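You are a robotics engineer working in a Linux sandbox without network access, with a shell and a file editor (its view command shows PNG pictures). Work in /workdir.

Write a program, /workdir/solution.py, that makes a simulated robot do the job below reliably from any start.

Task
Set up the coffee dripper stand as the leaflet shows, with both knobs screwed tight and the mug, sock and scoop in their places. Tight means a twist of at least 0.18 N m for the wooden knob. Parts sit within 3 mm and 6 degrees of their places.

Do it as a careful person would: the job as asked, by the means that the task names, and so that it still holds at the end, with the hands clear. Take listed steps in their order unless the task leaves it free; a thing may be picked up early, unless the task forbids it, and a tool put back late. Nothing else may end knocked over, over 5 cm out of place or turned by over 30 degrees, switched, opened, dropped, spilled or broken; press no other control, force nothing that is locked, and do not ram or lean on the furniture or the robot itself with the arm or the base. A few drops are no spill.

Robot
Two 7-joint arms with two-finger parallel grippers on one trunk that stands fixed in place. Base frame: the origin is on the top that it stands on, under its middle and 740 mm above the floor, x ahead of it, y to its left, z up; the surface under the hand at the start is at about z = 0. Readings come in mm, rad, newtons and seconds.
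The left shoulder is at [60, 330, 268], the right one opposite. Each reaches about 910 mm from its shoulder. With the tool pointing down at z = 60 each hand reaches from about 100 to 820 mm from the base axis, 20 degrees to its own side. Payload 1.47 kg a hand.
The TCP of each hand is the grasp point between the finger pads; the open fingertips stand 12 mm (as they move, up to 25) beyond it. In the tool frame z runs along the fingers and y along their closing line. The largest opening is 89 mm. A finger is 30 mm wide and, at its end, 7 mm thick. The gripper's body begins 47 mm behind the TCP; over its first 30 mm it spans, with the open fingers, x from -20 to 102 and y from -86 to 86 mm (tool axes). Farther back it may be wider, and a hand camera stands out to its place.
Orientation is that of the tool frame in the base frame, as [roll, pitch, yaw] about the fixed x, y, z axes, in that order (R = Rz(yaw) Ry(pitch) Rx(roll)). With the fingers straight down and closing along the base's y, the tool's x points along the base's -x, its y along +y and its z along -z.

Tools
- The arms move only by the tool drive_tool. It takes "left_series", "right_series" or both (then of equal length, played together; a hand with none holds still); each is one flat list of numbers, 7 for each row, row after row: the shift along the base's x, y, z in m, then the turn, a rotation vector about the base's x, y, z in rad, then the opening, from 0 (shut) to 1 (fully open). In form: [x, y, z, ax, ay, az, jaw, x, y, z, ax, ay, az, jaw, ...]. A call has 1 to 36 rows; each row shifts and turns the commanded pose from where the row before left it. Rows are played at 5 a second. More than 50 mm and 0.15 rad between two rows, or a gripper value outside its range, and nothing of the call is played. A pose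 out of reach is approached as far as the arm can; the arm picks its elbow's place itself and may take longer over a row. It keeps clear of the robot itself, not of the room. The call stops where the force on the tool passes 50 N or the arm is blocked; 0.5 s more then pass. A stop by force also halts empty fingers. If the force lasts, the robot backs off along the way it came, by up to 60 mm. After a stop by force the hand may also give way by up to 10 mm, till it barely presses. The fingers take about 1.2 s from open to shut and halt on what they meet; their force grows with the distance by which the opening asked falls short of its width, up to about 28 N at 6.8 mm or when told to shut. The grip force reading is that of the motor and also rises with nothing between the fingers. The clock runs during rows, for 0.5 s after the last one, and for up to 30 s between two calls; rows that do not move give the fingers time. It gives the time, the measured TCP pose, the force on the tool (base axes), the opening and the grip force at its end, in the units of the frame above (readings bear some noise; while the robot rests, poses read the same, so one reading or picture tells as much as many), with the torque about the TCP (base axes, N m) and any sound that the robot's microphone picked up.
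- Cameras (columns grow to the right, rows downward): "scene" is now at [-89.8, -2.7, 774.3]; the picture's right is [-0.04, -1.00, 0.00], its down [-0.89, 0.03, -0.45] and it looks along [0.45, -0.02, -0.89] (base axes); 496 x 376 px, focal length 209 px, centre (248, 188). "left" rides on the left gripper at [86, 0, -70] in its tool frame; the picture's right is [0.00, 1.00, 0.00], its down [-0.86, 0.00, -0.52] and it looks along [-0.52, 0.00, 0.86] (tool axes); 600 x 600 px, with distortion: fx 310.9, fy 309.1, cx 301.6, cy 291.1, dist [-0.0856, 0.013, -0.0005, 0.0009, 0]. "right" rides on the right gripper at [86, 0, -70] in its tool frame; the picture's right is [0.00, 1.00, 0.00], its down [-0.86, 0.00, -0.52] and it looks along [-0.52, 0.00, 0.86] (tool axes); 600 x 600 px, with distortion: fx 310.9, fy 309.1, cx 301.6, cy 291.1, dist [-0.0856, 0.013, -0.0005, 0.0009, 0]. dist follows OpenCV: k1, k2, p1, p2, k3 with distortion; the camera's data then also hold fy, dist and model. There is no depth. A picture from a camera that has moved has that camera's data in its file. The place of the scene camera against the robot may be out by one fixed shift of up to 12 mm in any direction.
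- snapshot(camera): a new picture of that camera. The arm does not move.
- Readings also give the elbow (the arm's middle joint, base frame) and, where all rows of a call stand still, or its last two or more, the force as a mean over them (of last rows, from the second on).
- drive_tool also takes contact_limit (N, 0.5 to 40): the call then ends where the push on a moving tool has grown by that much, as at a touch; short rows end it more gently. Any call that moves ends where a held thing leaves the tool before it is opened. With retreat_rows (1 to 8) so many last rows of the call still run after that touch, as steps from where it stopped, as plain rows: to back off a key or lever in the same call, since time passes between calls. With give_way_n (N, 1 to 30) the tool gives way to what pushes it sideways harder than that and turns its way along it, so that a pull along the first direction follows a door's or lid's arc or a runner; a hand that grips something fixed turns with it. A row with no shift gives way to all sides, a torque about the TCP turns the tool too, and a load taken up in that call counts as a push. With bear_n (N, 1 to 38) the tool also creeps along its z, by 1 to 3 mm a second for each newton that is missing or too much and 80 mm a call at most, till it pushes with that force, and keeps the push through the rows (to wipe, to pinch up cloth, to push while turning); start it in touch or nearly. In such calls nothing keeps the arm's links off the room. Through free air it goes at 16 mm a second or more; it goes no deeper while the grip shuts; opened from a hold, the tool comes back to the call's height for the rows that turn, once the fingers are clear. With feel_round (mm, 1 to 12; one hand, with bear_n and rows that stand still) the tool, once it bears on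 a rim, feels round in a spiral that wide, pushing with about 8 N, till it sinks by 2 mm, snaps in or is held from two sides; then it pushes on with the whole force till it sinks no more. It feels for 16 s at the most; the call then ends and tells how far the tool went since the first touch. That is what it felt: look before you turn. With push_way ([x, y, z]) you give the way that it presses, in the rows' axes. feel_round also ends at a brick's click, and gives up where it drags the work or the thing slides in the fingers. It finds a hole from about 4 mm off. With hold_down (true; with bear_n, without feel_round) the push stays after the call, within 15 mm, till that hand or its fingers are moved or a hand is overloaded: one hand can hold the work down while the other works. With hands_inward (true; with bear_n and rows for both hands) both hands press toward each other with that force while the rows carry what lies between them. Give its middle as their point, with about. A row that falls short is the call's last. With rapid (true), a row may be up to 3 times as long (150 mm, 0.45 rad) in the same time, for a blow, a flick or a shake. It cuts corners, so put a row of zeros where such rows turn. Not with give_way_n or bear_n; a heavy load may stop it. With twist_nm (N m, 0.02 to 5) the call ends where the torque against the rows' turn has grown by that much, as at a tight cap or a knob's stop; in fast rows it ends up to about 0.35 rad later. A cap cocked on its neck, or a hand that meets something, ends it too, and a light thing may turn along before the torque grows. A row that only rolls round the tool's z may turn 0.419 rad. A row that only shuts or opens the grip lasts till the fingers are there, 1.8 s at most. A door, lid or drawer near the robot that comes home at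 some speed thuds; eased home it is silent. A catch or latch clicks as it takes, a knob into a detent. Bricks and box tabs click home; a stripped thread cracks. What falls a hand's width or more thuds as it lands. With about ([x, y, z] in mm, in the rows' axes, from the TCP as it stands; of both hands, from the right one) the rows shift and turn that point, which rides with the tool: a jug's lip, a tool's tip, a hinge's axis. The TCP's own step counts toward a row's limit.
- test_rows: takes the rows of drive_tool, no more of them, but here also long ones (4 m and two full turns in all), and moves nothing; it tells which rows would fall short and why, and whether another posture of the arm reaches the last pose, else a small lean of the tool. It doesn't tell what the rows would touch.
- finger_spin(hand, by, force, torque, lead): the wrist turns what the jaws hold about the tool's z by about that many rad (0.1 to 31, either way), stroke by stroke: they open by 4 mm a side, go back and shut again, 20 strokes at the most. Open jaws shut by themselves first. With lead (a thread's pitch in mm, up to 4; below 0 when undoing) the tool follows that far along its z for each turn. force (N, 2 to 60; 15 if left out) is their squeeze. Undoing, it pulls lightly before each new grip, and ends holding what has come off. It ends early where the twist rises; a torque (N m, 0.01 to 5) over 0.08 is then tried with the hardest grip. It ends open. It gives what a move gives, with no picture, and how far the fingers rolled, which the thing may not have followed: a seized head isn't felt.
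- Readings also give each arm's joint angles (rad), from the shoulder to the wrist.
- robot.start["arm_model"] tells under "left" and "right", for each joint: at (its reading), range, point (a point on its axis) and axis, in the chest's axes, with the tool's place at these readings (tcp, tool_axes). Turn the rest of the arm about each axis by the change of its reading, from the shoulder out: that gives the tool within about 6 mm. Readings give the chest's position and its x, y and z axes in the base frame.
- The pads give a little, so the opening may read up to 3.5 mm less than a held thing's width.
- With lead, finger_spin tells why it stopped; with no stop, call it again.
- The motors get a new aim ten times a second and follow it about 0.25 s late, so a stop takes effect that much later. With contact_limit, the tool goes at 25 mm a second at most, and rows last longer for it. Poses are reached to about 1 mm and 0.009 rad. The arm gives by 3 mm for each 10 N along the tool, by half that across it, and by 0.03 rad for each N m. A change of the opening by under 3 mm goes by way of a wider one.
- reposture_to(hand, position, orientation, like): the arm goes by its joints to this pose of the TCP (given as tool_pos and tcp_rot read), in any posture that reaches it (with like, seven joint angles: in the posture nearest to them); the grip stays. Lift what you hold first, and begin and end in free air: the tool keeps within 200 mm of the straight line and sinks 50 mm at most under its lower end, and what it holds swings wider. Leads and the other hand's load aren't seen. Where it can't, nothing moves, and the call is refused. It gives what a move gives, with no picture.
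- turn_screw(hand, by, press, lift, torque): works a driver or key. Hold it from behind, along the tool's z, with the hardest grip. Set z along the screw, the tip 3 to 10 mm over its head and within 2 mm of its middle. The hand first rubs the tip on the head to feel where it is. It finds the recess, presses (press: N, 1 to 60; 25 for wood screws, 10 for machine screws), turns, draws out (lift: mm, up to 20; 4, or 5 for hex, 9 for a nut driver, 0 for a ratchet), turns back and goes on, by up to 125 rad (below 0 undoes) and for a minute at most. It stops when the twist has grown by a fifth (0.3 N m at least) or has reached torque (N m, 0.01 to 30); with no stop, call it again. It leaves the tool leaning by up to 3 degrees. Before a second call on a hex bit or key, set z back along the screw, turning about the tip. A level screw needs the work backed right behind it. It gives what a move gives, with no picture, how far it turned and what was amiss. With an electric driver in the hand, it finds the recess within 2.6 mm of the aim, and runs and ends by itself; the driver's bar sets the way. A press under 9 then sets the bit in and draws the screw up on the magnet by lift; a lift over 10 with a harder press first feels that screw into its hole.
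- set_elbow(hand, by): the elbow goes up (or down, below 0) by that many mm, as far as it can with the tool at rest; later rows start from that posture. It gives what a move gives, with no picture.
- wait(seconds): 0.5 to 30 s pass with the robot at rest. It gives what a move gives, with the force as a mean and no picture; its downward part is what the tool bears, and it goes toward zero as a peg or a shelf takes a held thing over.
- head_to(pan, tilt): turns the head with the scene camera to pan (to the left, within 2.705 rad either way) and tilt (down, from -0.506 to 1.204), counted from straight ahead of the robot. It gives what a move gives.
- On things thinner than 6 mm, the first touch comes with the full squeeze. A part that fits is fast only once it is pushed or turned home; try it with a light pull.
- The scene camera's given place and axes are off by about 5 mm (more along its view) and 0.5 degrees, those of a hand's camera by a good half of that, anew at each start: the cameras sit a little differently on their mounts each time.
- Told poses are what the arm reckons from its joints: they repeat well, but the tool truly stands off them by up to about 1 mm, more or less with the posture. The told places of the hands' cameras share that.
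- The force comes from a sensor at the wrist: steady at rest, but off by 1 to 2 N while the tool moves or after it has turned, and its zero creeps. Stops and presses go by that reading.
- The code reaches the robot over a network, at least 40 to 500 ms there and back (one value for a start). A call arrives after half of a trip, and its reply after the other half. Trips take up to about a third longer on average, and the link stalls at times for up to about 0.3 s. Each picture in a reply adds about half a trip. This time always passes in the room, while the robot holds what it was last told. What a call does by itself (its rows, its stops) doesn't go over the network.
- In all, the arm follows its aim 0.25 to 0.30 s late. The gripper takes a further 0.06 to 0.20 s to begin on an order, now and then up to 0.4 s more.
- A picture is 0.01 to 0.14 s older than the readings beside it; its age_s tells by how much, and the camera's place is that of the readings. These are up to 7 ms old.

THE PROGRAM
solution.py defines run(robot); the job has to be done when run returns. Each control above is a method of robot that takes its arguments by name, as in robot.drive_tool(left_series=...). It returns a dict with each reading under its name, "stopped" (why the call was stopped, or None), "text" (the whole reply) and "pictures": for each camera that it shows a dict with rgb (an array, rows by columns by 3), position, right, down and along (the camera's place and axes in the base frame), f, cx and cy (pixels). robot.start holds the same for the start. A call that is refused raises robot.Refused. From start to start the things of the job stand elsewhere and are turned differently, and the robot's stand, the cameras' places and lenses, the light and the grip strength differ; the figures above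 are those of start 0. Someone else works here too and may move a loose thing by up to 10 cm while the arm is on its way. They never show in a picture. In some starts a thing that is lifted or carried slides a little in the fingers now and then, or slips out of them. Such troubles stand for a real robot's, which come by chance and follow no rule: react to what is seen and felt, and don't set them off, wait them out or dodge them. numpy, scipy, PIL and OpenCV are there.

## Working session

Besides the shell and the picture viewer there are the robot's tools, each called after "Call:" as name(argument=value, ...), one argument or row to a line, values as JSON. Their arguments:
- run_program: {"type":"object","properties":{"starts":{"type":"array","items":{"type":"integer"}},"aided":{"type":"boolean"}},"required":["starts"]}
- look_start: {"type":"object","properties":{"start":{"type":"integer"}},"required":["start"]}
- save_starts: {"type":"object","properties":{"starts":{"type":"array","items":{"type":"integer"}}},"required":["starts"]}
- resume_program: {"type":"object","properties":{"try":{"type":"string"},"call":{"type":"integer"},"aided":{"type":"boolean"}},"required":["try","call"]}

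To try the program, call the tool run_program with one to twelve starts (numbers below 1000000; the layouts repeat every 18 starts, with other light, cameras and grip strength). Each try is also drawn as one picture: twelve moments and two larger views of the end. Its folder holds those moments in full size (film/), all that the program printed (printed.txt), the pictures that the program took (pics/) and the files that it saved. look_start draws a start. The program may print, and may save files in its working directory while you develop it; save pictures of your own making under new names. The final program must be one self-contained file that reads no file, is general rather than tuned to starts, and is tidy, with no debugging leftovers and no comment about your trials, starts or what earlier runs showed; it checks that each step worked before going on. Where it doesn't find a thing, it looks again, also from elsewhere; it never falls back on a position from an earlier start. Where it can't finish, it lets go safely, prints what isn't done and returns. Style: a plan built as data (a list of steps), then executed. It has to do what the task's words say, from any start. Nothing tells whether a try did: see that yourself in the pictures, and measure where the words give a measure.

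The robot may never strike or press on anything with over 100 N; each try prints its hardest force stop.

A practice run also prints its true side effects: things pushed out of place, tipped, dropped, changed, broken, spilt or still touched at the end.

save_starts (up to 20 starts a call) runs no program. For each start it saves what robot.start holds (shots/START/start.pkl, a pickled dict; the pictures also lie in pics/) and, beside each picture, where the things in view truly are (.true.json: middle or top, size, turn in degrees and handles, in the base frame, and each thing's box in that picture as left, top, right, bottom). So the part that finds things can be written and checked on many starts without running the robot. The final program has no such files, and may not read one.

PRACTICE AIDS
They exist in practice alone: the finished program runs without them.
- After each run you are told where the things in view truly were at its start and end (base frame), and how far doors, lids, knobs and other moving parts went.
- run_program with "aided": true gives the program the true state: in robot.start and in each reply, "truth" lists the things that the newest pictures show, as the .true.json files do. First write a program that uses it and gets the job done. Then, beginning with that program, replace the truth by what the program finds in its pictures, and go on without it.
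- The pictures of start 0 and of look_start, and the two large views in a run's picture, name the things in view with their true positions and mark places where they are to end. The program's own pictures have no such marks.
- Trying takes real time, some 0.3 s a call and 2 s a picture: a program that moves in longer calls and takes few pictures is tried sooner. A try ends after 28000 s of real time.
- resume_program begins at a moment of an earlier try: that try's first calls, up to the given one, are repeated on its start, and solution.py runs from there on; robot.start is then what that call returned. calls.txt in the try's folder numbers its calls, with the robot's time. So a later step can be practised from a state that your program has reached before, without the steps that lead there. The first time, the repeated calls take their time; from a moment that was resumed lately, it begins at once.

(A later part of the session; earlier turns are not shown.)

```bash
cd /workdir; cat src/10_geometry.py src/20_arm.py
```

```text
"""Sets up the coffee dripper stand as its leaflet shows.

Lengths are in mm, angles in rad unless a name or a helper says degrees. A pose is a 4 x 4 matrix in the base frame.
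"""
import itertools
from dataclasses import dataclass, field

import cv2
import numpy as np
from scipy import ndimage
from scipy.spatial import ConvexHull
from scipy.spatial.distance import cdist
from scipy.spatial.transform import Rotation

X, Y, Z = np.eye(3)
inverse = np.linalg.inv
norm = np.linalg.norm


class Trouble(Exception):
    """An action did not work out; the step it belongs to may try again."""


# ------------------------------------------------------------------------------------------------------- geometry

def unit(v):
    return v / np.maximum(norm(v, axis=-1, keepdims=True), 1e-9)


def axis_rotation(axis, angle):
    """Rotation matrices about the coordinate axis 0, 1 or 2, for one angle or an array of them."""
    i, j = (axis + 1) % 3, (axis + 2) % 3
    out = np.zeros(np.shape(angle) + (3, 3))
    out[..., axis, axis] = 1
    out[..., i, i] = out[..., j, j] = np.cos(angle)
    out[..., j, i] = np.sin(angle)
    out[..., i, j] = -out[..., j, i]
    return out


def make_pose(position=(0, 0, 0), rotation=np.eye(3)):
    pose = np.eye(4)
    pose[:3, :3], pose[:3, 3] = rotation, position
    return pose


def shift(x=0.0, y=0.0, z=0.0):
    return make_pose((x, y, z))


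def turn(axis, degrees):
    return make_pose(rotation=axis_rotation(axis, np.radians(degrees)))


def raised(pose, height):
    return shift(z=height) @ pose


def apply(pose, points):
    return np.asarray(points, float) @ pose[:3, :3].T + pose[:3, 3]


def rotation_vector(rotation):
    return Rotation.from_matrix(rotation).as_rotvec()


def from_twist(twist):
    return make_pose(twist[:3], Rotation.from_rotvec(twist[3:]).as_matrix())


def to_twist(pose):
    return np.r_[pose[:3, 3], rotation_vector(pose[:3, :3])]


def difference(start, end):
    """Shift and rotation vector, in base axes, that lead from one pose to another."""
    return np.r_[end[:3, 3] - start[:3, 3], rotation_vector(end[:3, :3] @ start[:3, :3].T)]


def gap(a, b):
    """Distance in mm and angle in degrees between two poses."""
    d = difference(a, b)
    return norm(d[:3]), np.degrees(norm(d[3:]))


def between(start, end, fraction):
    d = difference(start, end) * fraction
    return make_pose(start[:3, 3] + d[:3], Rotation.from_rotvec(d[3:]).as_matrix() @ start[:3, :3])


def heading(vector):
    return np.degrees(np.arctan2(vector[1], vector[0]))


def direction(degrees, elevation=0.0):
    a, e = np.radians(degrees), np.radians(elevation)
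    return np.array([np.cos(a) * np.cos(e), np.sin(a) * np.cos(e), np.sin(e)])


def wrap(degrees):
    return (degrees + 180) % 360 - 180


def tilt_of(pose):
    return np.degrees(np.arccos(np.clip(pose[2, 2], -1, 1)))


def on_table(x, y, yaw=0.0):
    return shift(x, y) @ turn(2, yaw)


def pointing_down(yaw, lean=0.0):
    """Tool orientation with the camera on the side `yaw`; `lean` swings the fingers toward that side (degrees)."""
    return turn(2, yaw) @ turn(0, 180) @ turn(1, lean)


# --------------------------------------------------------------------------------------------------------- shapes

class Solid:
    """A convex piece. Cameras see the hull of its corners; clearance is measured to its box or cylinder."""

    def __init__(self, corners, frame=np.eye(4), round_=False):
        corners = np.asarray(corners, float)
        low, high = corners.min(0), corners.max(0)
        self.half, self.round = (high - low) / 2, round_
        self.frame = frame @ shift(*(low + high) / 2)
        self.corners = apply(frame, corners)
        planes = ConvexHull(self.corners).equations
        self.planes = planes[np.unique(planes.round(4), axis=0, return_index=True)[1]]
        self.radius = norm(self.corners - self.frame[:3, 3], axis=1).max()

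    def distance(self, points):
        """Signed distance of points given in the frame of the thing that this piece belongs to."""
        local = np.abs((points - self.frame[:3, 3]) @ self.frame[:3, :3])
        if self.round:
            excess = np.stack([np.hypot(local[..., 0], local[..., 1]) - self.half[0], local[..., 2] - self.half[2]], -1)
        else:
            excess = local - self.half
        return norm(np.maximum(excess, 0), axis=-1) + np.minimum(excess.max(-1), 0)

    def contains(self, points):
        return (points @ self.planes[:, :3].T + self.planes[:, 3]).max(-1) < 0

    def crossing(self, origin, rays):
        """Where each ray, origin + t * ray, enters and leaves the piece; it misses where entry > exit."""
        height = self.planes[:, :3] @ origin + self.planes[:, 3]
        slope = rays @ self.planes[:, :3].T
        t = -height / np.where(np.abs(slope) < 1e-9, 1e-9, slope)
        return np.where(slope <= -1e-9, t, -1e9).max(1), np.where(slope > -1e-9, t, 1e9).min(1)


def ring(radius, z, x=0.0, y=0.0, count=32):
    a = np.arange(count) * 2 * np.pi / count
    return np.c_[x + radius * np.cos(a), y + radius * np.sin(a), np.full(count, float(z))]


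def square(half, z, x=0.0, y=0.0):
    return np.array([[x + half * i, y + half * j, z] for i, j in ((1, 1), (-1, 1), (-1, -1), (1, -1))], float)


def box(xs, ys, zs, frame=np.eye(4)):
    return Solid(list(itertools.product(xs, ys, zs)), frame)


def prism(outline, zs):
    return Solid([(x, y, z) for x, y in outline for z in zs])


def lathe(profile, frame=np.eye(4), count=32):
    """A turned piece; the profile lists (radius, height)."""
    return Solid(np.concatenate([ring(r, z, count=count) for r, z in profile]), frame, round_=True)


def rod(start, end, radius, count=12):
    start, end = np.array(start, float), np.array(end, float)
    along = Rotation.align_vectors([unit(end - start)], [Z])[0].as_matrix()
    return lathe([(radius, 0), (radius, norm(end - start))], make_pose(start, along), count)


def quartered(points):
    """An outline given in its first quadrant, mirrored into all four."""
    return [(i * x, j * y) for x, y in points for i in (1, -1) for j in (1, -1)]


def ball_row(start, end, count, radius):
    return np.c_[np.linspace(start, end, count), np.full(count, float(radius))]


# ---------------------------------------------------------------------------------------------------- the robot

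HANDS = ("left", "right")
OTHER = {"left": "right", "right": "left"}
SIDE = {"left": -1.0, "right": 1.0}
SHOULDER = {"left": np.array([60, 330, 268.0]), "right": np.array([60, -330, 268.0])}
UPPER_ARM, FOREARM, WRIST_TO_TCP = np.array([[52.5, 0, 293], [-77.5, 0, 342.5], [-76, 0, 246.8]])
TOOL_FLIP = np.diag([-1.0, -1.0, 1.0])
JOINT_LOW = np.array([-3.054, -2.024, -3.054, -0.052, -3.054, -1.658, -3.054])
JOINT_HIGH = np.array([3.054, 2.059, 3.054, 3.159, 3.054, 3.106, 3.054])
FULL_OPENING = 88.8
CAMERA_IN_TOOL = shift(86, 0, -70) @ turn(1, -31.2) @ turn(2, 90)

# Balls (x, y, z, radius) that cover the right arm, link by link: (joint that carries them, its origin, balls).
LINK_BALLS = (
    (1, "shoulder", [(0, 86, -25, 52), (0, 86, 35, 52), (0, 86, 100, 52), (0, 20, 118, 52), (0, 0, 180, 50),
                     (0, 0, 240, 50)]),
    (2, "shoulder", [(15, 15, 293, 56), (52, 35, 293, 50), (52, -40, 293, 50)]),
    (3, "elbow", [(0, -70, 0, 50), (-38, -72, 35, 46), (-77, -70, 75, 52), (-77, 0, 68, 52), (-77, 0, 130, 50),
                  (-77, 0, 185, 50)]),
    (4, "wrist", [(0, -20, -115, 50), (0, -55, -65, 42), (0, -58, 0, 46)]),
    (5, "wrist", [(0, 0, 0, 48), (-76, 0, -12, 48), (-76, 0, 38, 48)]),
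)
LINK_COUNT = sum(len(balls) for _, _, balls in LINK_BALLS)
UPPER_COUNT, OUTER_START = 6, 15

TRUNK = [rod((0, 0, 80), (-175, 0, 850), 21), box((-132, 82), (-28, 28), (0, 100)),
         lathe([(54, 0), (54, 55)], shift(-12)), box((-190, -60), (-60, 60), (700, 850))]
COLUMNS = [piece for hand in HANDS for piece in (lathe([(53, 0), (53, 322)], shift(*SHOULDER[hand][:2]), 16),
                                                 lathe([(65, 0), (65, 12)], shift(*SHOULDER[hand][:2]), 16),
                                                 box((-115, 0), (-30, 30), (0, 48), shift(*SHOULDER[hand][:2])))]


def joint_signs(hand):
    return np.where(np.arange(7) % 2, 1.0, SIDE[hand])


def arm_frames(hand, joints):
    """Link orientations and the shoulder, elbow, wrist and TCP points, for one posture or an array of them."""
    joints = np.asarray(joints) * joint_signs(hand)
    links = list(itertools.accumulate((axis_rotation(1 if j % 2 else 2, joints[..., j]) for j in range(7)), np.matmul))
    elbow = SHOULDER[hand] + links[2] @ UPPER_ARM
    wrist = elbow + links[3] @ FOREARM
    return links, {"shoulder": SHOULDER[hand], "elbow": elbow, "wrist": wrist, "tcp": wrist + links[5] @ WRIST_TO_TCP}


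def tool_pose(hand, joints):
    links, points = arm_frames(hand, joints)
    return make_pose(points["tcp"], links[6] @ TOOL_FLIP)


def postures(hand, pose, samples=160):
    """Joint angles that reach a pose, sampled over the last joint."""
    last = np.linspace(JOINT_LOW[6], JOINT_HIGH[6], samples)
    wrist_frame = pose[:3, :3] @ TOOL_FLIP @ axis_rotation(2, -last)
    reach = pose[:3, 3] - wrist_frame @ WRIST_TO_TCP - SHOULDER[hand]
    toward, bend_axis = unit(reach), wrist_frame[:, :, 1]
    a, b = norm(UPPER_ARM), norm(FOREARM)
    cos_elbow = ((reach ** 2).sum(1) - a * a - b * b) / (2 * a * b)
    elbow = np.arccos(np.clip(cos_elbow, -1, 1)) + np.arctan2(*UPPER_ARM[::2]) - np.arctan2(*FOREARM[::2])
    folded = UPPER_ARM + axis_rotation(1, elbow) @ FOREARM
    offset = np.arctan2(folded[:, 0], folded[:, 2])
    along = (toward * bend_axis).sum(1)
    across = bend_axis - along[:, None] * toward
    cosine = -along / np.tan(elbow - offset) / np.maximum(norm(across, axis=1), 1e-9)
    valid = (np.abs(cosine) < 1) & (np.abs(cos_elbow) < 0.995)
    across, sine = unit(across), np.sqrt(np.clip(1 - cosine ** 2, 0, 1))
    found = []
    for sign in (1, -1):
        t = cosine[:, None] * across + sign * sine[:, None] * np.cross(toward, across)
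        upper = np.stack([t, np.cross(toward, t), toward], -1) @ axis_rotation(1, -offset)
        wrist = np.swapaxes(upper @ axis_rotation(1, elbow), 1, 2) @ wrist_frame
        for flip in (1, -1):
            joints = np.stack([np.arctan2(flip * upper[:, 1, 2], flip * upper[:, 0, 2]),
                               flip * np.arccos(np.clip(upper[:, 2, 2], -1, 1)),
                               np.arctan2(flip * upper[:, 2, 1], -flip * upper[:, 2, 0]), elbow,
                               np.arctan2(-wrist[:, 0, 1], wrist[:, 1, 1]),
                               np.arctan2(-wrist[:, 2, 0], wrist[:, 2, 2]), last], 1) * joint_signs(hand)
            found.append(joints[valid & (limit_margin(joints) > 0.04)])
    return np.concatenate(found)


def limit_margin(joints):
    return np.minimum(joints - JOINT_LOW, JOINT_HIGH - joints).min(-1)


def swivel(hand, joints):
    """How far the elbow is turned away from its highest place."""
    points = arm_frames(hand, joints)[1]
    toward, elbow = unit(points["wrist"] - SHOULDER[hand]), points["elbow"] - SHOULDER[hand]
    side = unit(np.cross(Z, toward))
    return np.arctan2((elbow * side).sum(-1), (elbow * np.cross(toward, side)).sum(-1))


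def follow(hand, joints, poses):
    """The postures that drive_tool passes on its way through the poses; None where the arm cannot follow."""
    passed, signs = [joints], joint_signs(hand)
    for goal in poses:
        start = tool_pose(hand, joints)
        distance, angle = gap(start, goal)
        steps = int(max(distance / 15, angle / 5)) + 1
        for k in range(steps):
            links, points = arm_frames(hand, joints)
            axes = np.array([links[j][:, 1 if j % 2 else 2] * signs[j] for j in range(7)])
            origins = np.array([points[name] for name in ("shoulder",) * 3 + ("elbow", "wrist", "wrist", "tcp")])
            jacobian = np.c_[np.cross(axes, points["tcp"] - origins), axes].T
            error = difference(make_pose(points["tcp"], links[6] @ TOOL_FLIP), goal) / (steps - k)
            change = jacobian.T @ np.linalg.solve(jacobian @ jacobian.T + 1e-6 * np.eye(6), error)
            joints = joints + change
            if np.abs(change).max() > 0.25 or limit_margin(joints) < 0.04:
                return None
            passed.append(joints)
    return np.array(passed)


def tip_reach(opening):
    """How far the fingertips stand beyond the TCP; the fingers swing forward as they shut."""
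    return 25.1 - 62 + np.sqrt(62 ** 2 - ((opening - 14) / 2) ** 2)


def link_outset(opening):
    """Place (y, z) of the outer corner of a finger's linkage."""
    return np.interp(opening, (0, 44, 89), (46, 62, 78)), np.interp(opening, (0, 44, 89), (-40, -50, -70))


def finger_balls(opening):
    tip, half = tip_reach(opening), opening / 2
    balls = [ball_row((-12.5, side * (half + y), tip - z), (12.5, side * (half + y), tip - z), count, radius)
             for side in (1, -1) for y, z, radius, count in ((3.5, 3.5, 3.5, 4), (8, 15, 5, 3), (8, 28, 5, 3))]
    return np.concatenate(balls)


def palm_balls(opening):
    tip, half = tip_reach(opening), opening / 2
    y, z = link_outset(opening)
    balls = [(0, 0, -165, 46), (0, -42, -167, 14), (0, 42, -167, 14), (-45, 0, -92, 22), (-45, 0, -112, 22),
             (94, 0, -84, 23), (62, 0, -107, 12)]
    for side in (1, -1):
        balls += [(8, side * (half + 9), tip - 45, 12), (-8, side * (half + 9), tip - 45, 12), (0, side * y, z, 12),
                  (0, side * (y + half + 9) / 2, (z + tip - 45) / 2, 12), (0, side * 34, -68, 27),
                  (0, side * 24, -100, 34), (0, side * 14, -135, 40)]
    return np.array(balls + [(0, 0, -70, 26)], float)


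def hand_solids(opening):
    """The gripper in its tool frame, drawn a little large: what it hides from a camera."""
    tip, half = tip_reach(opening), opening / 2
    y, z = link_outset(opening)
    solids = [Solid([(i * dx, j * dy, dz) for dx, dy, dz in ((22, 56, -47), (40, 50, -160), (40, 40, -200))
                     for i in (1, -1) for j in (1, -1)]), box((-60, -30), (-19, 19), (-124, -80))]
    for side in (1, -1):
        solids += [box((-17.5, 17.5), (side * (half - 1), side * (half + 8.5)), (tip - 14, tip + 1.5)),
                   box((-17.5, 17.5), (side * (half - 1), side * (half + 15)), (tip - 48, tip - 9)),
                   Solid([(x, side * yy, zz) for x in (-17, 17) for yy, zz in (
                       (half + 3, tip - 38), (half + 21, tip - 40), (y + 9, z), (45, -98), (half / 2, -50))])]
    return solids


CAMERA_HOUSING = [box((72, 116), (-19, 19), (-105, -64)), rod((35, 0, -125), (85, 0, -92), 8, 6)]


def link_balls(hand, joints):
    """Centres (..., n, 3) and radii of the balls that cover an arm, with the tool's place and orientation."""
    links, points = arm_frames(hand, joints)
    centres, radii = [], []
    for joint, origin, balls in LINK_BALLS:
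        balls = np.array(balls, float)
        local = balls[:, :3] * (1, SIDE[hand], 1)
        centres.append(local @ np.swapaxes(links[joint], -1, -2) + points[origin][..., None, :])
        radii.append(balls[:, 3])
    return np.concatenate(centres, -2), np.concatenate(radii), points["tcp"], links[6] @ TOOL_FLIP
```

```bash
cd /workdir; cat src/30_parts.py
```

```text
# ----------------------------------------------------------------------------------------------------- the things

@dataclass
class Grasp:
    pose: np.ndarray
    width: float
    opening: float
    cost: float


def pinches(point, down, closing, reach, leans, width, opening, slide=12.0, cost=0.0):
    """Grasps at a point, one pair for each lean; the lowest finger corner passes the point by `reach` along `down`."""
    point, down, closing = (np.array(v, float) for v in (point, down, closing))
    along, found = np.cross(closing, down), []
    for lean in leans:
        cos, sin = np.cos(np.radians(lean)), np.sin(np.radians(lean))
        approach = down * cos + along * sin
        tcp = point - down * (tip_reach(width) * cos + 16 * abs(sin) - reach) - along * slide * sin
        for y in (closing, -closing):
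            pose = make_pose(tcp, np.c_[np.cross(y, approach), y, approach])
            found.append(Grasp(pose, width, opening, cost + abs(lean) / 100))
    return found


class Shape:
    """A kind of thing in its own frame: what it looks like, how it can lie on a table and where it can be held.

    pieces maps a colour to convex solids, and holes are cut out of them. downs are the directions on which it can
    lie, twins the poses in which it is the same, lookalikes those that only a close look tells apart.
    """

    def __init__(self, pieces, holes=(), downs=(-Z,), heights=(), twins=(), lookalikes=(), spins=False, balls=(),
                 grasps=()):
        self.solids = [solid for solids in pieces.values() for solid in solids]
        self.colours = [colour for colour, solids in pieces.items() for _ in solids]
        self.holes, self.grasps, self.spins = list(holes), list(grasps), spins
        self.twins, self.lookalikes = [np.eye(4), *twins], list(lookalikes)
        self.balls = np.concatenate(balls) if len(balls) else np.zeros((0, 4))
        self.corners = np.concatenate([solid.corners for solid in self.solids])
        self.centre = (self.corners.min(0) + self.corners.max(0)) / 2
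        self.radius = norm(self.corners - self.centre, axis=1).max()
        self.rests = [self.resting_on(np.array(down, float)) for down in downs]
        self.starts = self.rests + [shift(z=height) for height in heights]
        self.dots, self.normals, self.dot_colours, self.dot_area = self.sprinkle(700)

    def resting_on(self, down):
        faces = ConvexHull(self.corners).equations
        face = faces[np.argmax(faces[:, :3] @ down)]
        return make_pose((0, 0, -face[3]), Rotation.align_vectors([-Z], [face[:3]])[0].as_matrix())

    def sprinkle(self, count):
        """Points spread evenly over the outer surface, with their normals, colours and the area that each stands for."""
        triangles, normals, owners = [], [], []
        for index, solid in enumerate(self.solids):
            hull = ConvexHull(solid.corners)
            triangles += list(solid.corners[hull.simplices])
            normals += list(hull.equations[:, :3])
            owners += [index] * len(hull.simplices)
        triangles, random = np.array(triangles), np.random.default_rng(0)
        areas = norm(np.cross(triangles[:, 1] - triangles[:, 0], triangles[:, 2] - triangles[:, 0]), axis=1) / 2
        chosen = random.choice(len(areas), count, p=areas / areas.sum())
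        dots = np.einsum("nk,nkj->nj", random.dirichlet(np.ones(3), count), triangles[chosen])
        normals = np.array(normals)[chosen]
        keep = np.ones(count, bool)
        for solid in self.solids:
            keep &= ~solid.contains(dots + 0.5 * normals)
        for hole in self.holes:
            keep &= ~hole.contains(dots - 0.5 * normals)
        colours = np.array(self.colours)[np.array(owners)[chosen]]
        return dots[keep], normals[keep], colours[keep], areas.sum() / count

    def distance(self, points):
        distance = np.min([solid.distance(points) for solid in self.solids], axis=0)
        for hole in self.holes:
            distance = np.maximum(distance, -hole.distance(points))
        return distance

    def first_hit(self, origin, rays):
        """The least t at which origin + t * ray is inside the material."""
        spans = [hole.crossing(origin, rays) for hole in self.holes]
        first = np.full(len(rays), np.inf)
        for solid in self.solids:
            enter, leave = solid.crossing(origin, rays)
            for hole_enter, hole_leave in spans:
                enter = np.where((hole_enter <= enter + 1e-6) & (enter <= hole_leave), hole_leave, enter)
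            first = np.where((enter < leave - 1e-6) & (leave > 0), np.minimum(first, enter), first)
        return first


class Hole(Solid):
    """A convex cut between two rims; each rim is an edge that cameras can see, unless it is marked as faint."""

    def __init__(self, mouth, floor, through=False, faint=False):
        outward = unit(mouth.mean(0) - floor.mean(0))
        super().__init__(np.r_[mouth + 30 * outward, mouth, floor - 30 * through * outward], round_=len(mouth) > 4)
        self.rims = [] if faint else [mouth, floor] if through else [mouth]


def bevelled(half, z, bevel=1.0):
    return [(x, y, z) for x, y in quartered([(half, half - bevel), (half - bevel, half)])]


def round_grasps(point, azimuths, reach, leans, width, opening, **options):
    """Pinches from above across a thing that is round about its z."""
    return [grasp for azimuth in azimuths
            for grasp in pinches(point, -Z, direction(azimuth), reach, leans, width, opening, **options)]


POST_X, POST_Y, BASE_HEIGHT, TOP_HEIGHT = 68.0, 5.0, 22.0, 14.0
TENON, SHOULDER_HEIGHT, STUD_TIP = 15.0, 200.0, 222.0
SCOOP_HOLE = (68.0, -44.0)

BASE = Shape(
    {"red wood": [box((-95, 95), (-65, 65), (0, BASE_HEIGHT))]},
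    holes=[Hole(square(6.65, BASE_HEIGHT, x, POST_Y), square(6.65, 5, x, POST_Y)) for x in (-POST_X, POST_X)] + [
        Hole(ring(5.4, BASE_HEIGHT, *SCOOP_HOLE, 16), ring(5.4, 4, *SCOOP_HOLE, 16)),
        Hole(ring(30.75, BASE_HEIGHT, 0, POST_Y), ring(30.75, 18, 0, POST_Y), faint=True)],
    lookalikes=[turn(2, 180)])

MUG = Shape(
    {"blue": [lathe([(25.5, 0), (28.5, 3), (28.5, 66)]), rod((28, 0, 55), (47, 0, 55), 2.75),
              rod((49.3, 0, 53), (49.3, 0, 22), 2.75), rod((28, 0, 17), (47, 0, 20), 2.75)]},
    holes=[Hole(ring(26, 66), ring(26, 3), faint=True)],
    downs=[-Z, (0.5, 0.87, 0), (0.5, -0.87, 0)],
    balls=[np.c_[ring(19, z, count=8), np.full(8, 10)] for z in (10, 33, 56)] + [ball_row((45, 0, 22), (45, 0, 52), 3, 8)],
    grasps=round_grasps((0, 0, 48), (60, 75, 90, 105, 120), 10, (0, 20, -20, 45, -45), 57, 82))

POST = Shape(
    {"light wood": [Solid(bevelled(10, TENON) + bevelled(10, SHOULDER_HEIGHT)),
                    Solid(bevelled(5.8, 0, 0.5) + bevelled(6.5, 1, 0.5) + bevelled(6.5, TENON, 0.5))],
     "brass": [lathe([(3, SHOULDER_HEIGHT), (3, STUD_TIP)], count=16)]},
    downs=[X], twins=[turn(2, angle) for angle in (90, 180, 270)], lookalikes=[shift(z=215) @ turn(1, 180)],
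    balls=[ball_row((0, 0, 25), (0, 0, 190), 12, 11), ball_row((0, 0, 7), (0, 0, 215), 2, 7)],
    grasps=[grasp for a in (0, 90, 180, 270) for grasp in pinches(
        (0, 0, 113), direction(a), direction(a + 90), 8.5, (0, 15, 30, 45), 20, 40)])

TOP = Shape(
    {"red wood": [prism(quartered([(88, 12), (86, 17), (81, 19)]), (0, TOP_HEIGHT)),
                  prism(quartered([(47, 19), (26, 45.5)]), (0, TOP_HEIGHT))]},
    holes=[Hole(ring(r, TOP_HEIGHT, x, count=n), ring(r, 0, x, count=n), through=True)
           for r, x, n in ((30, 0, 32), (3.65, POST_X, 12), (3.65, -POST_X, 12))],
    twins=[turn(2, 180)],
    balls=[ball_row((-79, y, 7), (79, y, 7), 10, 9) for y in (-11, 11)] + [np.c_[ring(39, 7, count=14), np.full(14, 9)]],
    grasps=[grasp for side in (1, -1) for grasp in pinches((0, side * 35.7, 7), -Z, Y, 5.5, (0, 15, -15), 20.6, 36)])

KNOB = Shape(
    {"red wood": [lathe([(11.5, 0), (13.8, 3), (13.8, 19), (11, 25)], count=24)]},
    downs=[-Z, X, Z], spins=True, balls=[ball_row((0, 0, 12.5), (0, 0, 12.5), 1, 12.5)],
    grasps=round_grasps((0, 0, 12.5), range(0, 180, 30), 7, (0,), 27.5, 50)
    + pinches((0, 0, 12.5), -Z, Y, 11, (45, -45), 27.5, 50, slide=25)
    + pinches((0, 0, 12.5), Z, Y, 11, (45, -45), 27.5, 50, slide=25))

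SOCK = Shape(
    {"cloth": [lathe([(36, 0), (37, 1.5), (37, 3.5), (36, 5)]), lathe([(28, 0), (15, -68), (5, -80)])],
     "light wood": [rod((0, -50, 9), (0, -95, 9), 7, 16)]},
    holes=[Hole(ring(27, 5), ring(13, -66), faint=True)],
    downs=[(0.89, -0.33, -0.31), (-0.89, -0.33, -0.31), Z], heights=(92, 81),
    balls=[np.c_[ring(33, 3, count=12), np.full(12, 5)], ball_row((0, -45, 9), (0, -88, 9), 4, 7),
           [(0, 0, -12, 26), (0, 0, -35, 21), (0, 0, -55, 17), (0, 0, -68, 12)]],
    grasps=[grasp for roll in (0, 20, -20, 40, -40, 55, -55, 70, -70, 85, -85, 180) for grasp in pinches(
        (0, -71, 9), apply(turn(1, roll), -Z), apply(turn(1, roll), X), 8, (0, 20, -20, 40, -40), 14, 34,
        cost=abs(roll) / 200)])

SCOOP = Shape(
    {"light wood": [lathe([(3, 0), (5, 2.5), (5, 80)], count=16),
                    lathe([(17, -10), (17, -2), (15.5, 5), (12, 10)], shift(z=94) @ turn(0, -90))]},
    downs=[(0, -1, -0.07), (0, 1, -0.07)],
    balls=[ball_row((0, 0, 5), (0, 0, 72), 7, 5), [(x, 0, 94 + z, 10) for x in (-6, 6) for z in (-6, 6)]],
    grasps=[grasp for side in (1, -1) for grasp in pinches((0, 0, 94), side * Y, X, 7, (0, 20, -20, 35, -35, 50, -50),
                                                           34, 52, slide=16)]
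    + [grasp for side in (1, -1) for grasp in pinches((0, 0, 94), side * X, Y, 14, (20, -20, 35, -35, 50, -50), 20, 38)])

BEAKER = Shape({"clay": [lathe([(31, 0), (34.5, 6), (34.5, 92)])]}, holes=[Hole(ring(30, 92), ring(30, 6), faint=True)],
               spins=True)

BLOCK = Shape({"red wood": [box((-30, 30), (-30, 30), (0, 26))]})

LEAFLET = Shape({"paper": [box((-210, 210), (0, 3), (0, 306), shift(y=-96.5) @ turn(0, -30))]},
                downs=(), heights=(0,))
LEAFLET_PROP = [box((-210, 210), (-60, 97), (0, 40)), box((-210, 210), (0, 97), (0, 160)),
                box((-210, 210), (40, 70), (0, 262))]


@dataclass(eq=False)
class Thing:
    """A thing in the room. While a hand holds it, in_tool is its pose in that hand's tool frame."""
    name: str
    shape: Shape
    pose: np.ndarray = None
    holder: str = None
    in_tool: np.ndarray = None
    seat: np.ndarray = None

    @property
    def centre(self):
        return apply(self.pose, self.shape.centre)
```

```bash
cd /workdir; cat src/40_world.py src/50_body.py
```

```text
# ------------------------------------------------------------------------------------- what is where, and room to move

TABLE_HALF, PLANK = np.array([600.0, 375.0]), 125.0
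WALL_BEHIND_TABLE = 90.0
FAR = 40.0
TRAVEL_SLACK = 14.0
JOINT_LEVER = np.array([750, 750, 550, 550, 300, 300, 150.0])


class World:
    """The program's belief: the table (x along it, y toward the wall), the things, and the state of both arms."""

    def __init__(self):
        self.table = None
        self.things = [Thing(name, shape) for name, shape in (
            ("leaflet", LEAFLET), ("base", BASE), ("top", TOP), ("post A", POST), ("post B", POST), ("mug", MUG),
            ("beaker", BEAKER), ("sock", SOCK), ("block", BLOCK), ("scoop", SCOOP), ("knob A", KNOB),
            ("knob B", KNOB))]
        self.joints, self.tool, self.opening = {}, {}, {}

    def __getitem__(self, name):
        return next(thing for thing in self.things if thing.name == name)

    def located(self):
        return [thing for thing in self.things if thing.pose is not None]

    def load_of(self, hand):
        return next((thing for thing in self.things if thing.holder == hand), None)

    def inside_table(self, points):
        """How far points lie inside the table's outline; negative beyond it."""
        return (TABLE_HALF - np.abs(apply(inverse(self.table), points)[..., :2])).min(-1)

    def arm_balls(self, hand):
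        centres, radii, _, _ = link_balls(hand, self.joints[hand])
        gripper = np.r_[palm_balls(self.opening[hand]), finger_balls(self.opening[hand])]
        return np.r_[np.c_[centres, radii], np.c_[apply(self.tool[hand], gripper[:, :3]), gripper[:, 3]]]


class Mover:
    """Measures the room around one arm, with its fingers at some opening and perhaps a load in them.

    A clearance is what is left after the safety margins, so anything from zero up is fine. `seating` leaves the load
    itself out, for moves that end in touch; `alone` assumes that the other arm will have made way.
    """

    def __init__(self, world, hand, opening, load=None, in_tool=None, slack=0.0, seating=False, alone=False):
        self.world, self.hand, self.slack = world, hand, slack
        groups = [palm_balls(opening) + (0, 0, 0, 4), finger_balls(opening) + (0, 0, 0, 0.5)]
        if load and not seating:
            groups.append(np.c_[apply(in_tool, load.shape.balls[:, :3]), load.shape.balls[:, 3]])
        self.balls = np.concatenate(groups) + (0, 0, 0, slack)
        self.obstacles = [(inverse(thing.pose), thing.centre, thing.shape.radius, thing.shape, 0.0)
                          for thing in world.located() if thing is not load and thing.shape is not LEAFLET]
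        self.obstacles += [(np.eye(4), solid.frame[:3, 3], solid.radius, solid, 3.0) for solid in TRUNK]
        leaflet = world["leaflet"].pose
        if leaflet is not None:
            self.obstacles += [(inverse(leaflet), apply(leaflet, solid.frame[:3, 3]), solid.radius, solid, 10.0)
                               for solid in LEAFLET.solids + LEAFLET_PROP]
        self.columns = [(np.eye(4), solid.frame[:3, 3], solid.radius, solid, 2.0) for solid in COLUMNS]
        self.other_arm = None if alone else world.arm_balls(OTHER[hand])

    def room(self, points, radii, columns=True):
        """Least clearance of each set of balls, points (n, balls, 3), to all that is not this arm."""
        wall = TABLE_HALF[1] + WALL_BEHIND_TABLE - (points - self.world.table[:3, 3]) @ self.world.table[:3, 1]
        left = np.minimum(np.minimum(points[..., 2], wall) - radii, FAR).ravel()
        flat, needed = points.reshape(-1, 3), np.tile(radii, len(points))
        obstacles = self.obstacles + (self.columns if columns else [])
        near = cdist([o[1] for o in obstacles], flat) - needed < np.array([[o[2] + o[4] + FAR] for o in obstacles])
        for (to_local, _, _, body, margin), rows in zip(obstacles, near):
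            if rows.any():
                left[rows] = np.minimum(left[rows], body.distance(apply(to_local, flat[rows])) - needed[rows] - margin)
        if self.other_arm is not None:
            left = np.minimum(left, (cdist(flat, self.other_arm[:, :3]) - self.other_arm[:, 3]).min(1) - needed - 6)
        return left.reshape(len(points), -1).min(1)

    def hand_points(self, positions, rotations):
        return self.balls[:, :3] @ np.swapaxes(rotations, 1, 2) + positions[:, None]

    def hand_room(self, poses):
        poses = np.asarray(poses)
        return self.room(self.hand_points(poses[:, :3, 3], poses[:, :3, :3]), self.balls[:, 3])

    def arm_room(self, joints):
        centres, radii, positions, rotations = link_balls(self.hand, joints)
        points = np.concatenate([centres, self.hand_points(positions, rotations)], 1)
        needed = np.r_[radii + 10 + self.slack / 2, self.balls[:, 3]]
        own = norm(points[:, OUTER_START:, None] - centres[:, None, :UPPER_COUNT + 1], axis=-1)
        own = (own - needed[OUTER_START:, None] - radii[:UPPER_COUNT + 1]).min((1, 2))
        return np.min([own, self.room(points[:, :UPPER_COUNT], needed[:UPPER_COUNT], columns=False),
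                       self.room(points[:, UPPER_COUNT:], needed[UPPER_COUNT:])], axis=0)

    def ranked_postures(self, pose):
        """The postures that reach a pose with room to spare, the most comfortable first, and their costs."""
        joints = postures(self.hand, pose, 120)
        cost = (0.5 * swivel(self.hand, joints) ** 2 + 4 * np.maximum(0.4 - limit_margin(joints), 0)
                + 3 * np.maximum(0.25 - np.abs(joints[:, 1]), 0) + 2 * np.maximum(0.3 - np.abs(joints[:, 5]), 0)
                + 0.12 * (joints[:, [2, 4]] ** 2).sum(1)
                + np.abs(joints - self.world.joints[self.hand]) @ JOINT_LEVER / 12000)
        joints, cost = joints[cost < 5], cost[cost < 5]
        if not len(joints):
            return joints, cost
        room = self.arm_room(joints)
        cost = cost + (FAR - room) / 80
        order = [i for i in np.argsort(cost) if room[i] >= 0]
        return joints[order], cost[order]

    def can_follow(self, joints, poses, tolerance=0.0):
        passed = follow(self.hand, joints, poses)
        return passed is not None and self.arm_room(passed).min() >= -tolerance

    def route(self, start, goal):
        """Postures that lead from start to goal by straight moves of the joints, or None."""
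        ends = np.array([start, goal])
        ends_room = self.arm_room(ends)[:, None]

        def is_free(a, b):
            line = np.linspace(a, b, int(np.abs(b - a) @ JOINT_LEVER / 25) + 2)
            for samples in (line[3::7], line):
                if len(samples):
                    allowed = (ends_room - 1 + 0.04 * np.abs(samples - ends[:, None]) @ JOINT_LEVER).min(0)
                    if (self.arm_room(samples) < np.minimum(allowed, 0)).any():
                        return False
            return True

        path = [start, goal] if is_free(start, goal) else grow_trees(start, goal, is_free)
        return path and shortened(path, is_free)


def grow_trees(start, goal, is_free, rounds=500):
    """Joins two postures by growing a random tree from each toward the other."""
    random = np.random.default_rng(1)
    trees = [[[start]], [[goal]]]

    def nearest(tree, target):
        return min(tree, key=lambda branch: np.abs(branch[-1] - target) @ JOINT_LEVER)

    for count in range(rounds):
        spread = 0.35 + count / 150
        target = start + random.random() * (goal - start) + random.normal(0, spread, 7)
        target = np.clip(target, JOINT_LOW + 0.15, JOINT_HIGH - 0.15)
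        branch = nearest(trees[count % 2], target)
        step = target - branch[-1]
        node = branch[-1] + step * min(1.0, random.uniform(0.25, 0.9) / np.abs(step).max())
        if is_free(branch[-1], node):
            trees[count % 2].append(branch + [node])
            facing = nearest(trees[1 - count % 2], node)
            if is_free(node, facing[-1]):
                path = branch + [node] + facing[::-1]
                return path[::-1] if count % 2 else path
    return None


def shortened(path, is_free):
    """Drops the corners of a path that are not needed and draws the others in."""
    for pull in (1.0, 0.6, 0.3, 1.0):
        index = 1
        while index < len(path) - 1:
            before, corner, after = path[index - 1:index + 2]
            if pull == 1.0 and is_free(before, after):
                path = path[:index] + path[index + 1:]
                continue
            drawn = corner + pull * ((before + after) / 2 - corner)
            if pull < 1.0 and is_free(before, drawn) and is_free(drawn, after):
                path = path[:index] + [drawn] + path[index + 1:]
            index += 1
    return path


# ------------------------------------------------------------------------------------------------- moving the robot

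class Body:
    """Drives the robot and keeps the world's record of the arms up to date."""

    def __init__(self, robot, world):
        self.robot, self.world = robot, world
        self.readings = {}
        self.jaw = {hand: 1.0 for hand in HANDS}
        self.note(robot.start)

    def note(self, reply):
        self.readings.update(reply)
        for hand in HANDS:
            rotation = Rotation.from_euler("xyz", self.readings[hand + "_tcp_rot"]).as_matrix()
            self.world.tool[hand] = make_pose(self.readings[hand + "_tool_pos"], rotation)
            self.world.joints[hand] = np.array(self.readings[hand + "_joint angles"])
            self.world.opening[hand] = self.readings[hand + "_opening"]
            load = self.world.load_of(hand)
            if load:
                load.pose = self.world.tool[hand] @ load.in_tool

    def call(self, control, **arguments):
        try:
            reply = getattr(self.robot, control)(**arguments)
        except self.robot.Refused as refusal:
            raise Trouble(f"{control} was refused: {refusal}") from None
        self.note(reply)
        return reply

    def mover(self, hand, **options):
        load = self.world.load_of(hand)
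        return Mover(self.world, hand, self.world.opening[hand], load, load and load.in_tool, **options)

    def play(self, hand, steps, **options):
        """Plays rows of shifts (mm) and turns; tells why they were stopped, if they were."""
        for first in range(0, len(steps), 36):
            rows = [np.r_[step[:3] / 1000, step[3:], self.jaw[hand]] for step in steps[first:first + 36]]
            stopped = self.call("drive_tool", **{hand + "_series": np.ravel(rows).tolist()}, **options)["stopped"]
            if stopped:
                return stopped
        return None

    def glide(self, hand, *poses, step=16.0, **options):
        """Moves the tool on straight lines through the poses; tells why it was stopped, if it was."""
        steps = []
        for start, end in zip((self.world.tool[hand], *poses), poses):
            change = difference(start, end)
            count = int(max(norm(change[:3]) / step, norm(change[3:]) / 0.1)) + 1
            steps += [change / count] * count
        return self.play(hand, steps, **options)

    def settle(self, hand, pose, tolerance=0.25):
        """Takes out what is left of the tool's distance from a pose that it has nearly reached."""
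        for _ in range(4):
            distance, angle = gap(self.world.tool[hand], pose)
            if distance < tolerance and angle < tolerance:
                return
            self.play(hand, [difference(self.world.tool[hand], pose), np.zeros(6), np.zeros(6)])

    def set_opening(self, hand, opening):
        jaw = float(np.clip(opening / FULL_OPENING, 0, 1))
        if jaw != self.jaw[hand]:
            self.jaw[hand] = jaw
            self.play(hand, [np.zeros(6)] * 2)

    def travel(self, hand, goal):
        """Goes through free air to a posture."""
        for _ in range(4):
            path = self.mover(hand, slack=TRAVEL_SLACK).route(self.world.joints[hand], goal)
            if path is None:
                raise Trouble(f"the {hand} arm finds no free way")
            if all(self.hop(hand, joints) or joints is goal for joints in waypoints(hand, path)):
                return
        raise Trouble(f"the {hand} arm does not take the postures asked of it")

    def hop(self, hand, joints):
        """One straight move of the joints; tells whether the arm took the posture that was asked."""
        pose, load = tool_pose(hand, joints), self.world.load_of(hand)
        reply = self.call("reposture_to", hand=hand, position=pose[:3, 3].tolist(), like=joints.tolist(),
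                          orientation=Rotation.from_matrix(pose[:3, :3]).as_euler("xyz").tolist())
        if reply["stopped"]:
            raise Trouble(f"the {hand} arm was stopped on its way: {reply['stopped']}")
        if load:
            self.check_hold(hand)
        return np.abs(self.world.joints[hand] - joints).max() < 0.2

    def check_hold(self, hand):
        if self.world.opening[hand] < 5:
            load = self.world.load_of(hand)
            load.holder = load.pose = None
            raise Trouble(f"the {load.name} slipped out of the fingers")


def waypoints(hand, path):
    """Cuts a path into moves so short that the tool stays near the straight line between their ends."""
    found = []
    for start, end in zip(path, path[1:]):
        for count in range(1, 9):
            line = np.linspace(start, end, 2 * count + 1)
            tcp = arm_frames(hand, line)[1]["tcp"]
            bulge = norm(tcp[1::2] - (tcp[:-1:2] + tcp[2::2]) / 2, axis=1).max()
            sag = (np.minimum(tcp[:-1:2, 2], tcp[2::2, 2]) - tcp[1::2, 2]).max()
            if bulge < 110 and sag < 25 and np.abs(end - start).max() / count < 2.2:
                break
        found += list(line[2:-1:2]) + [end]
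    return found
```

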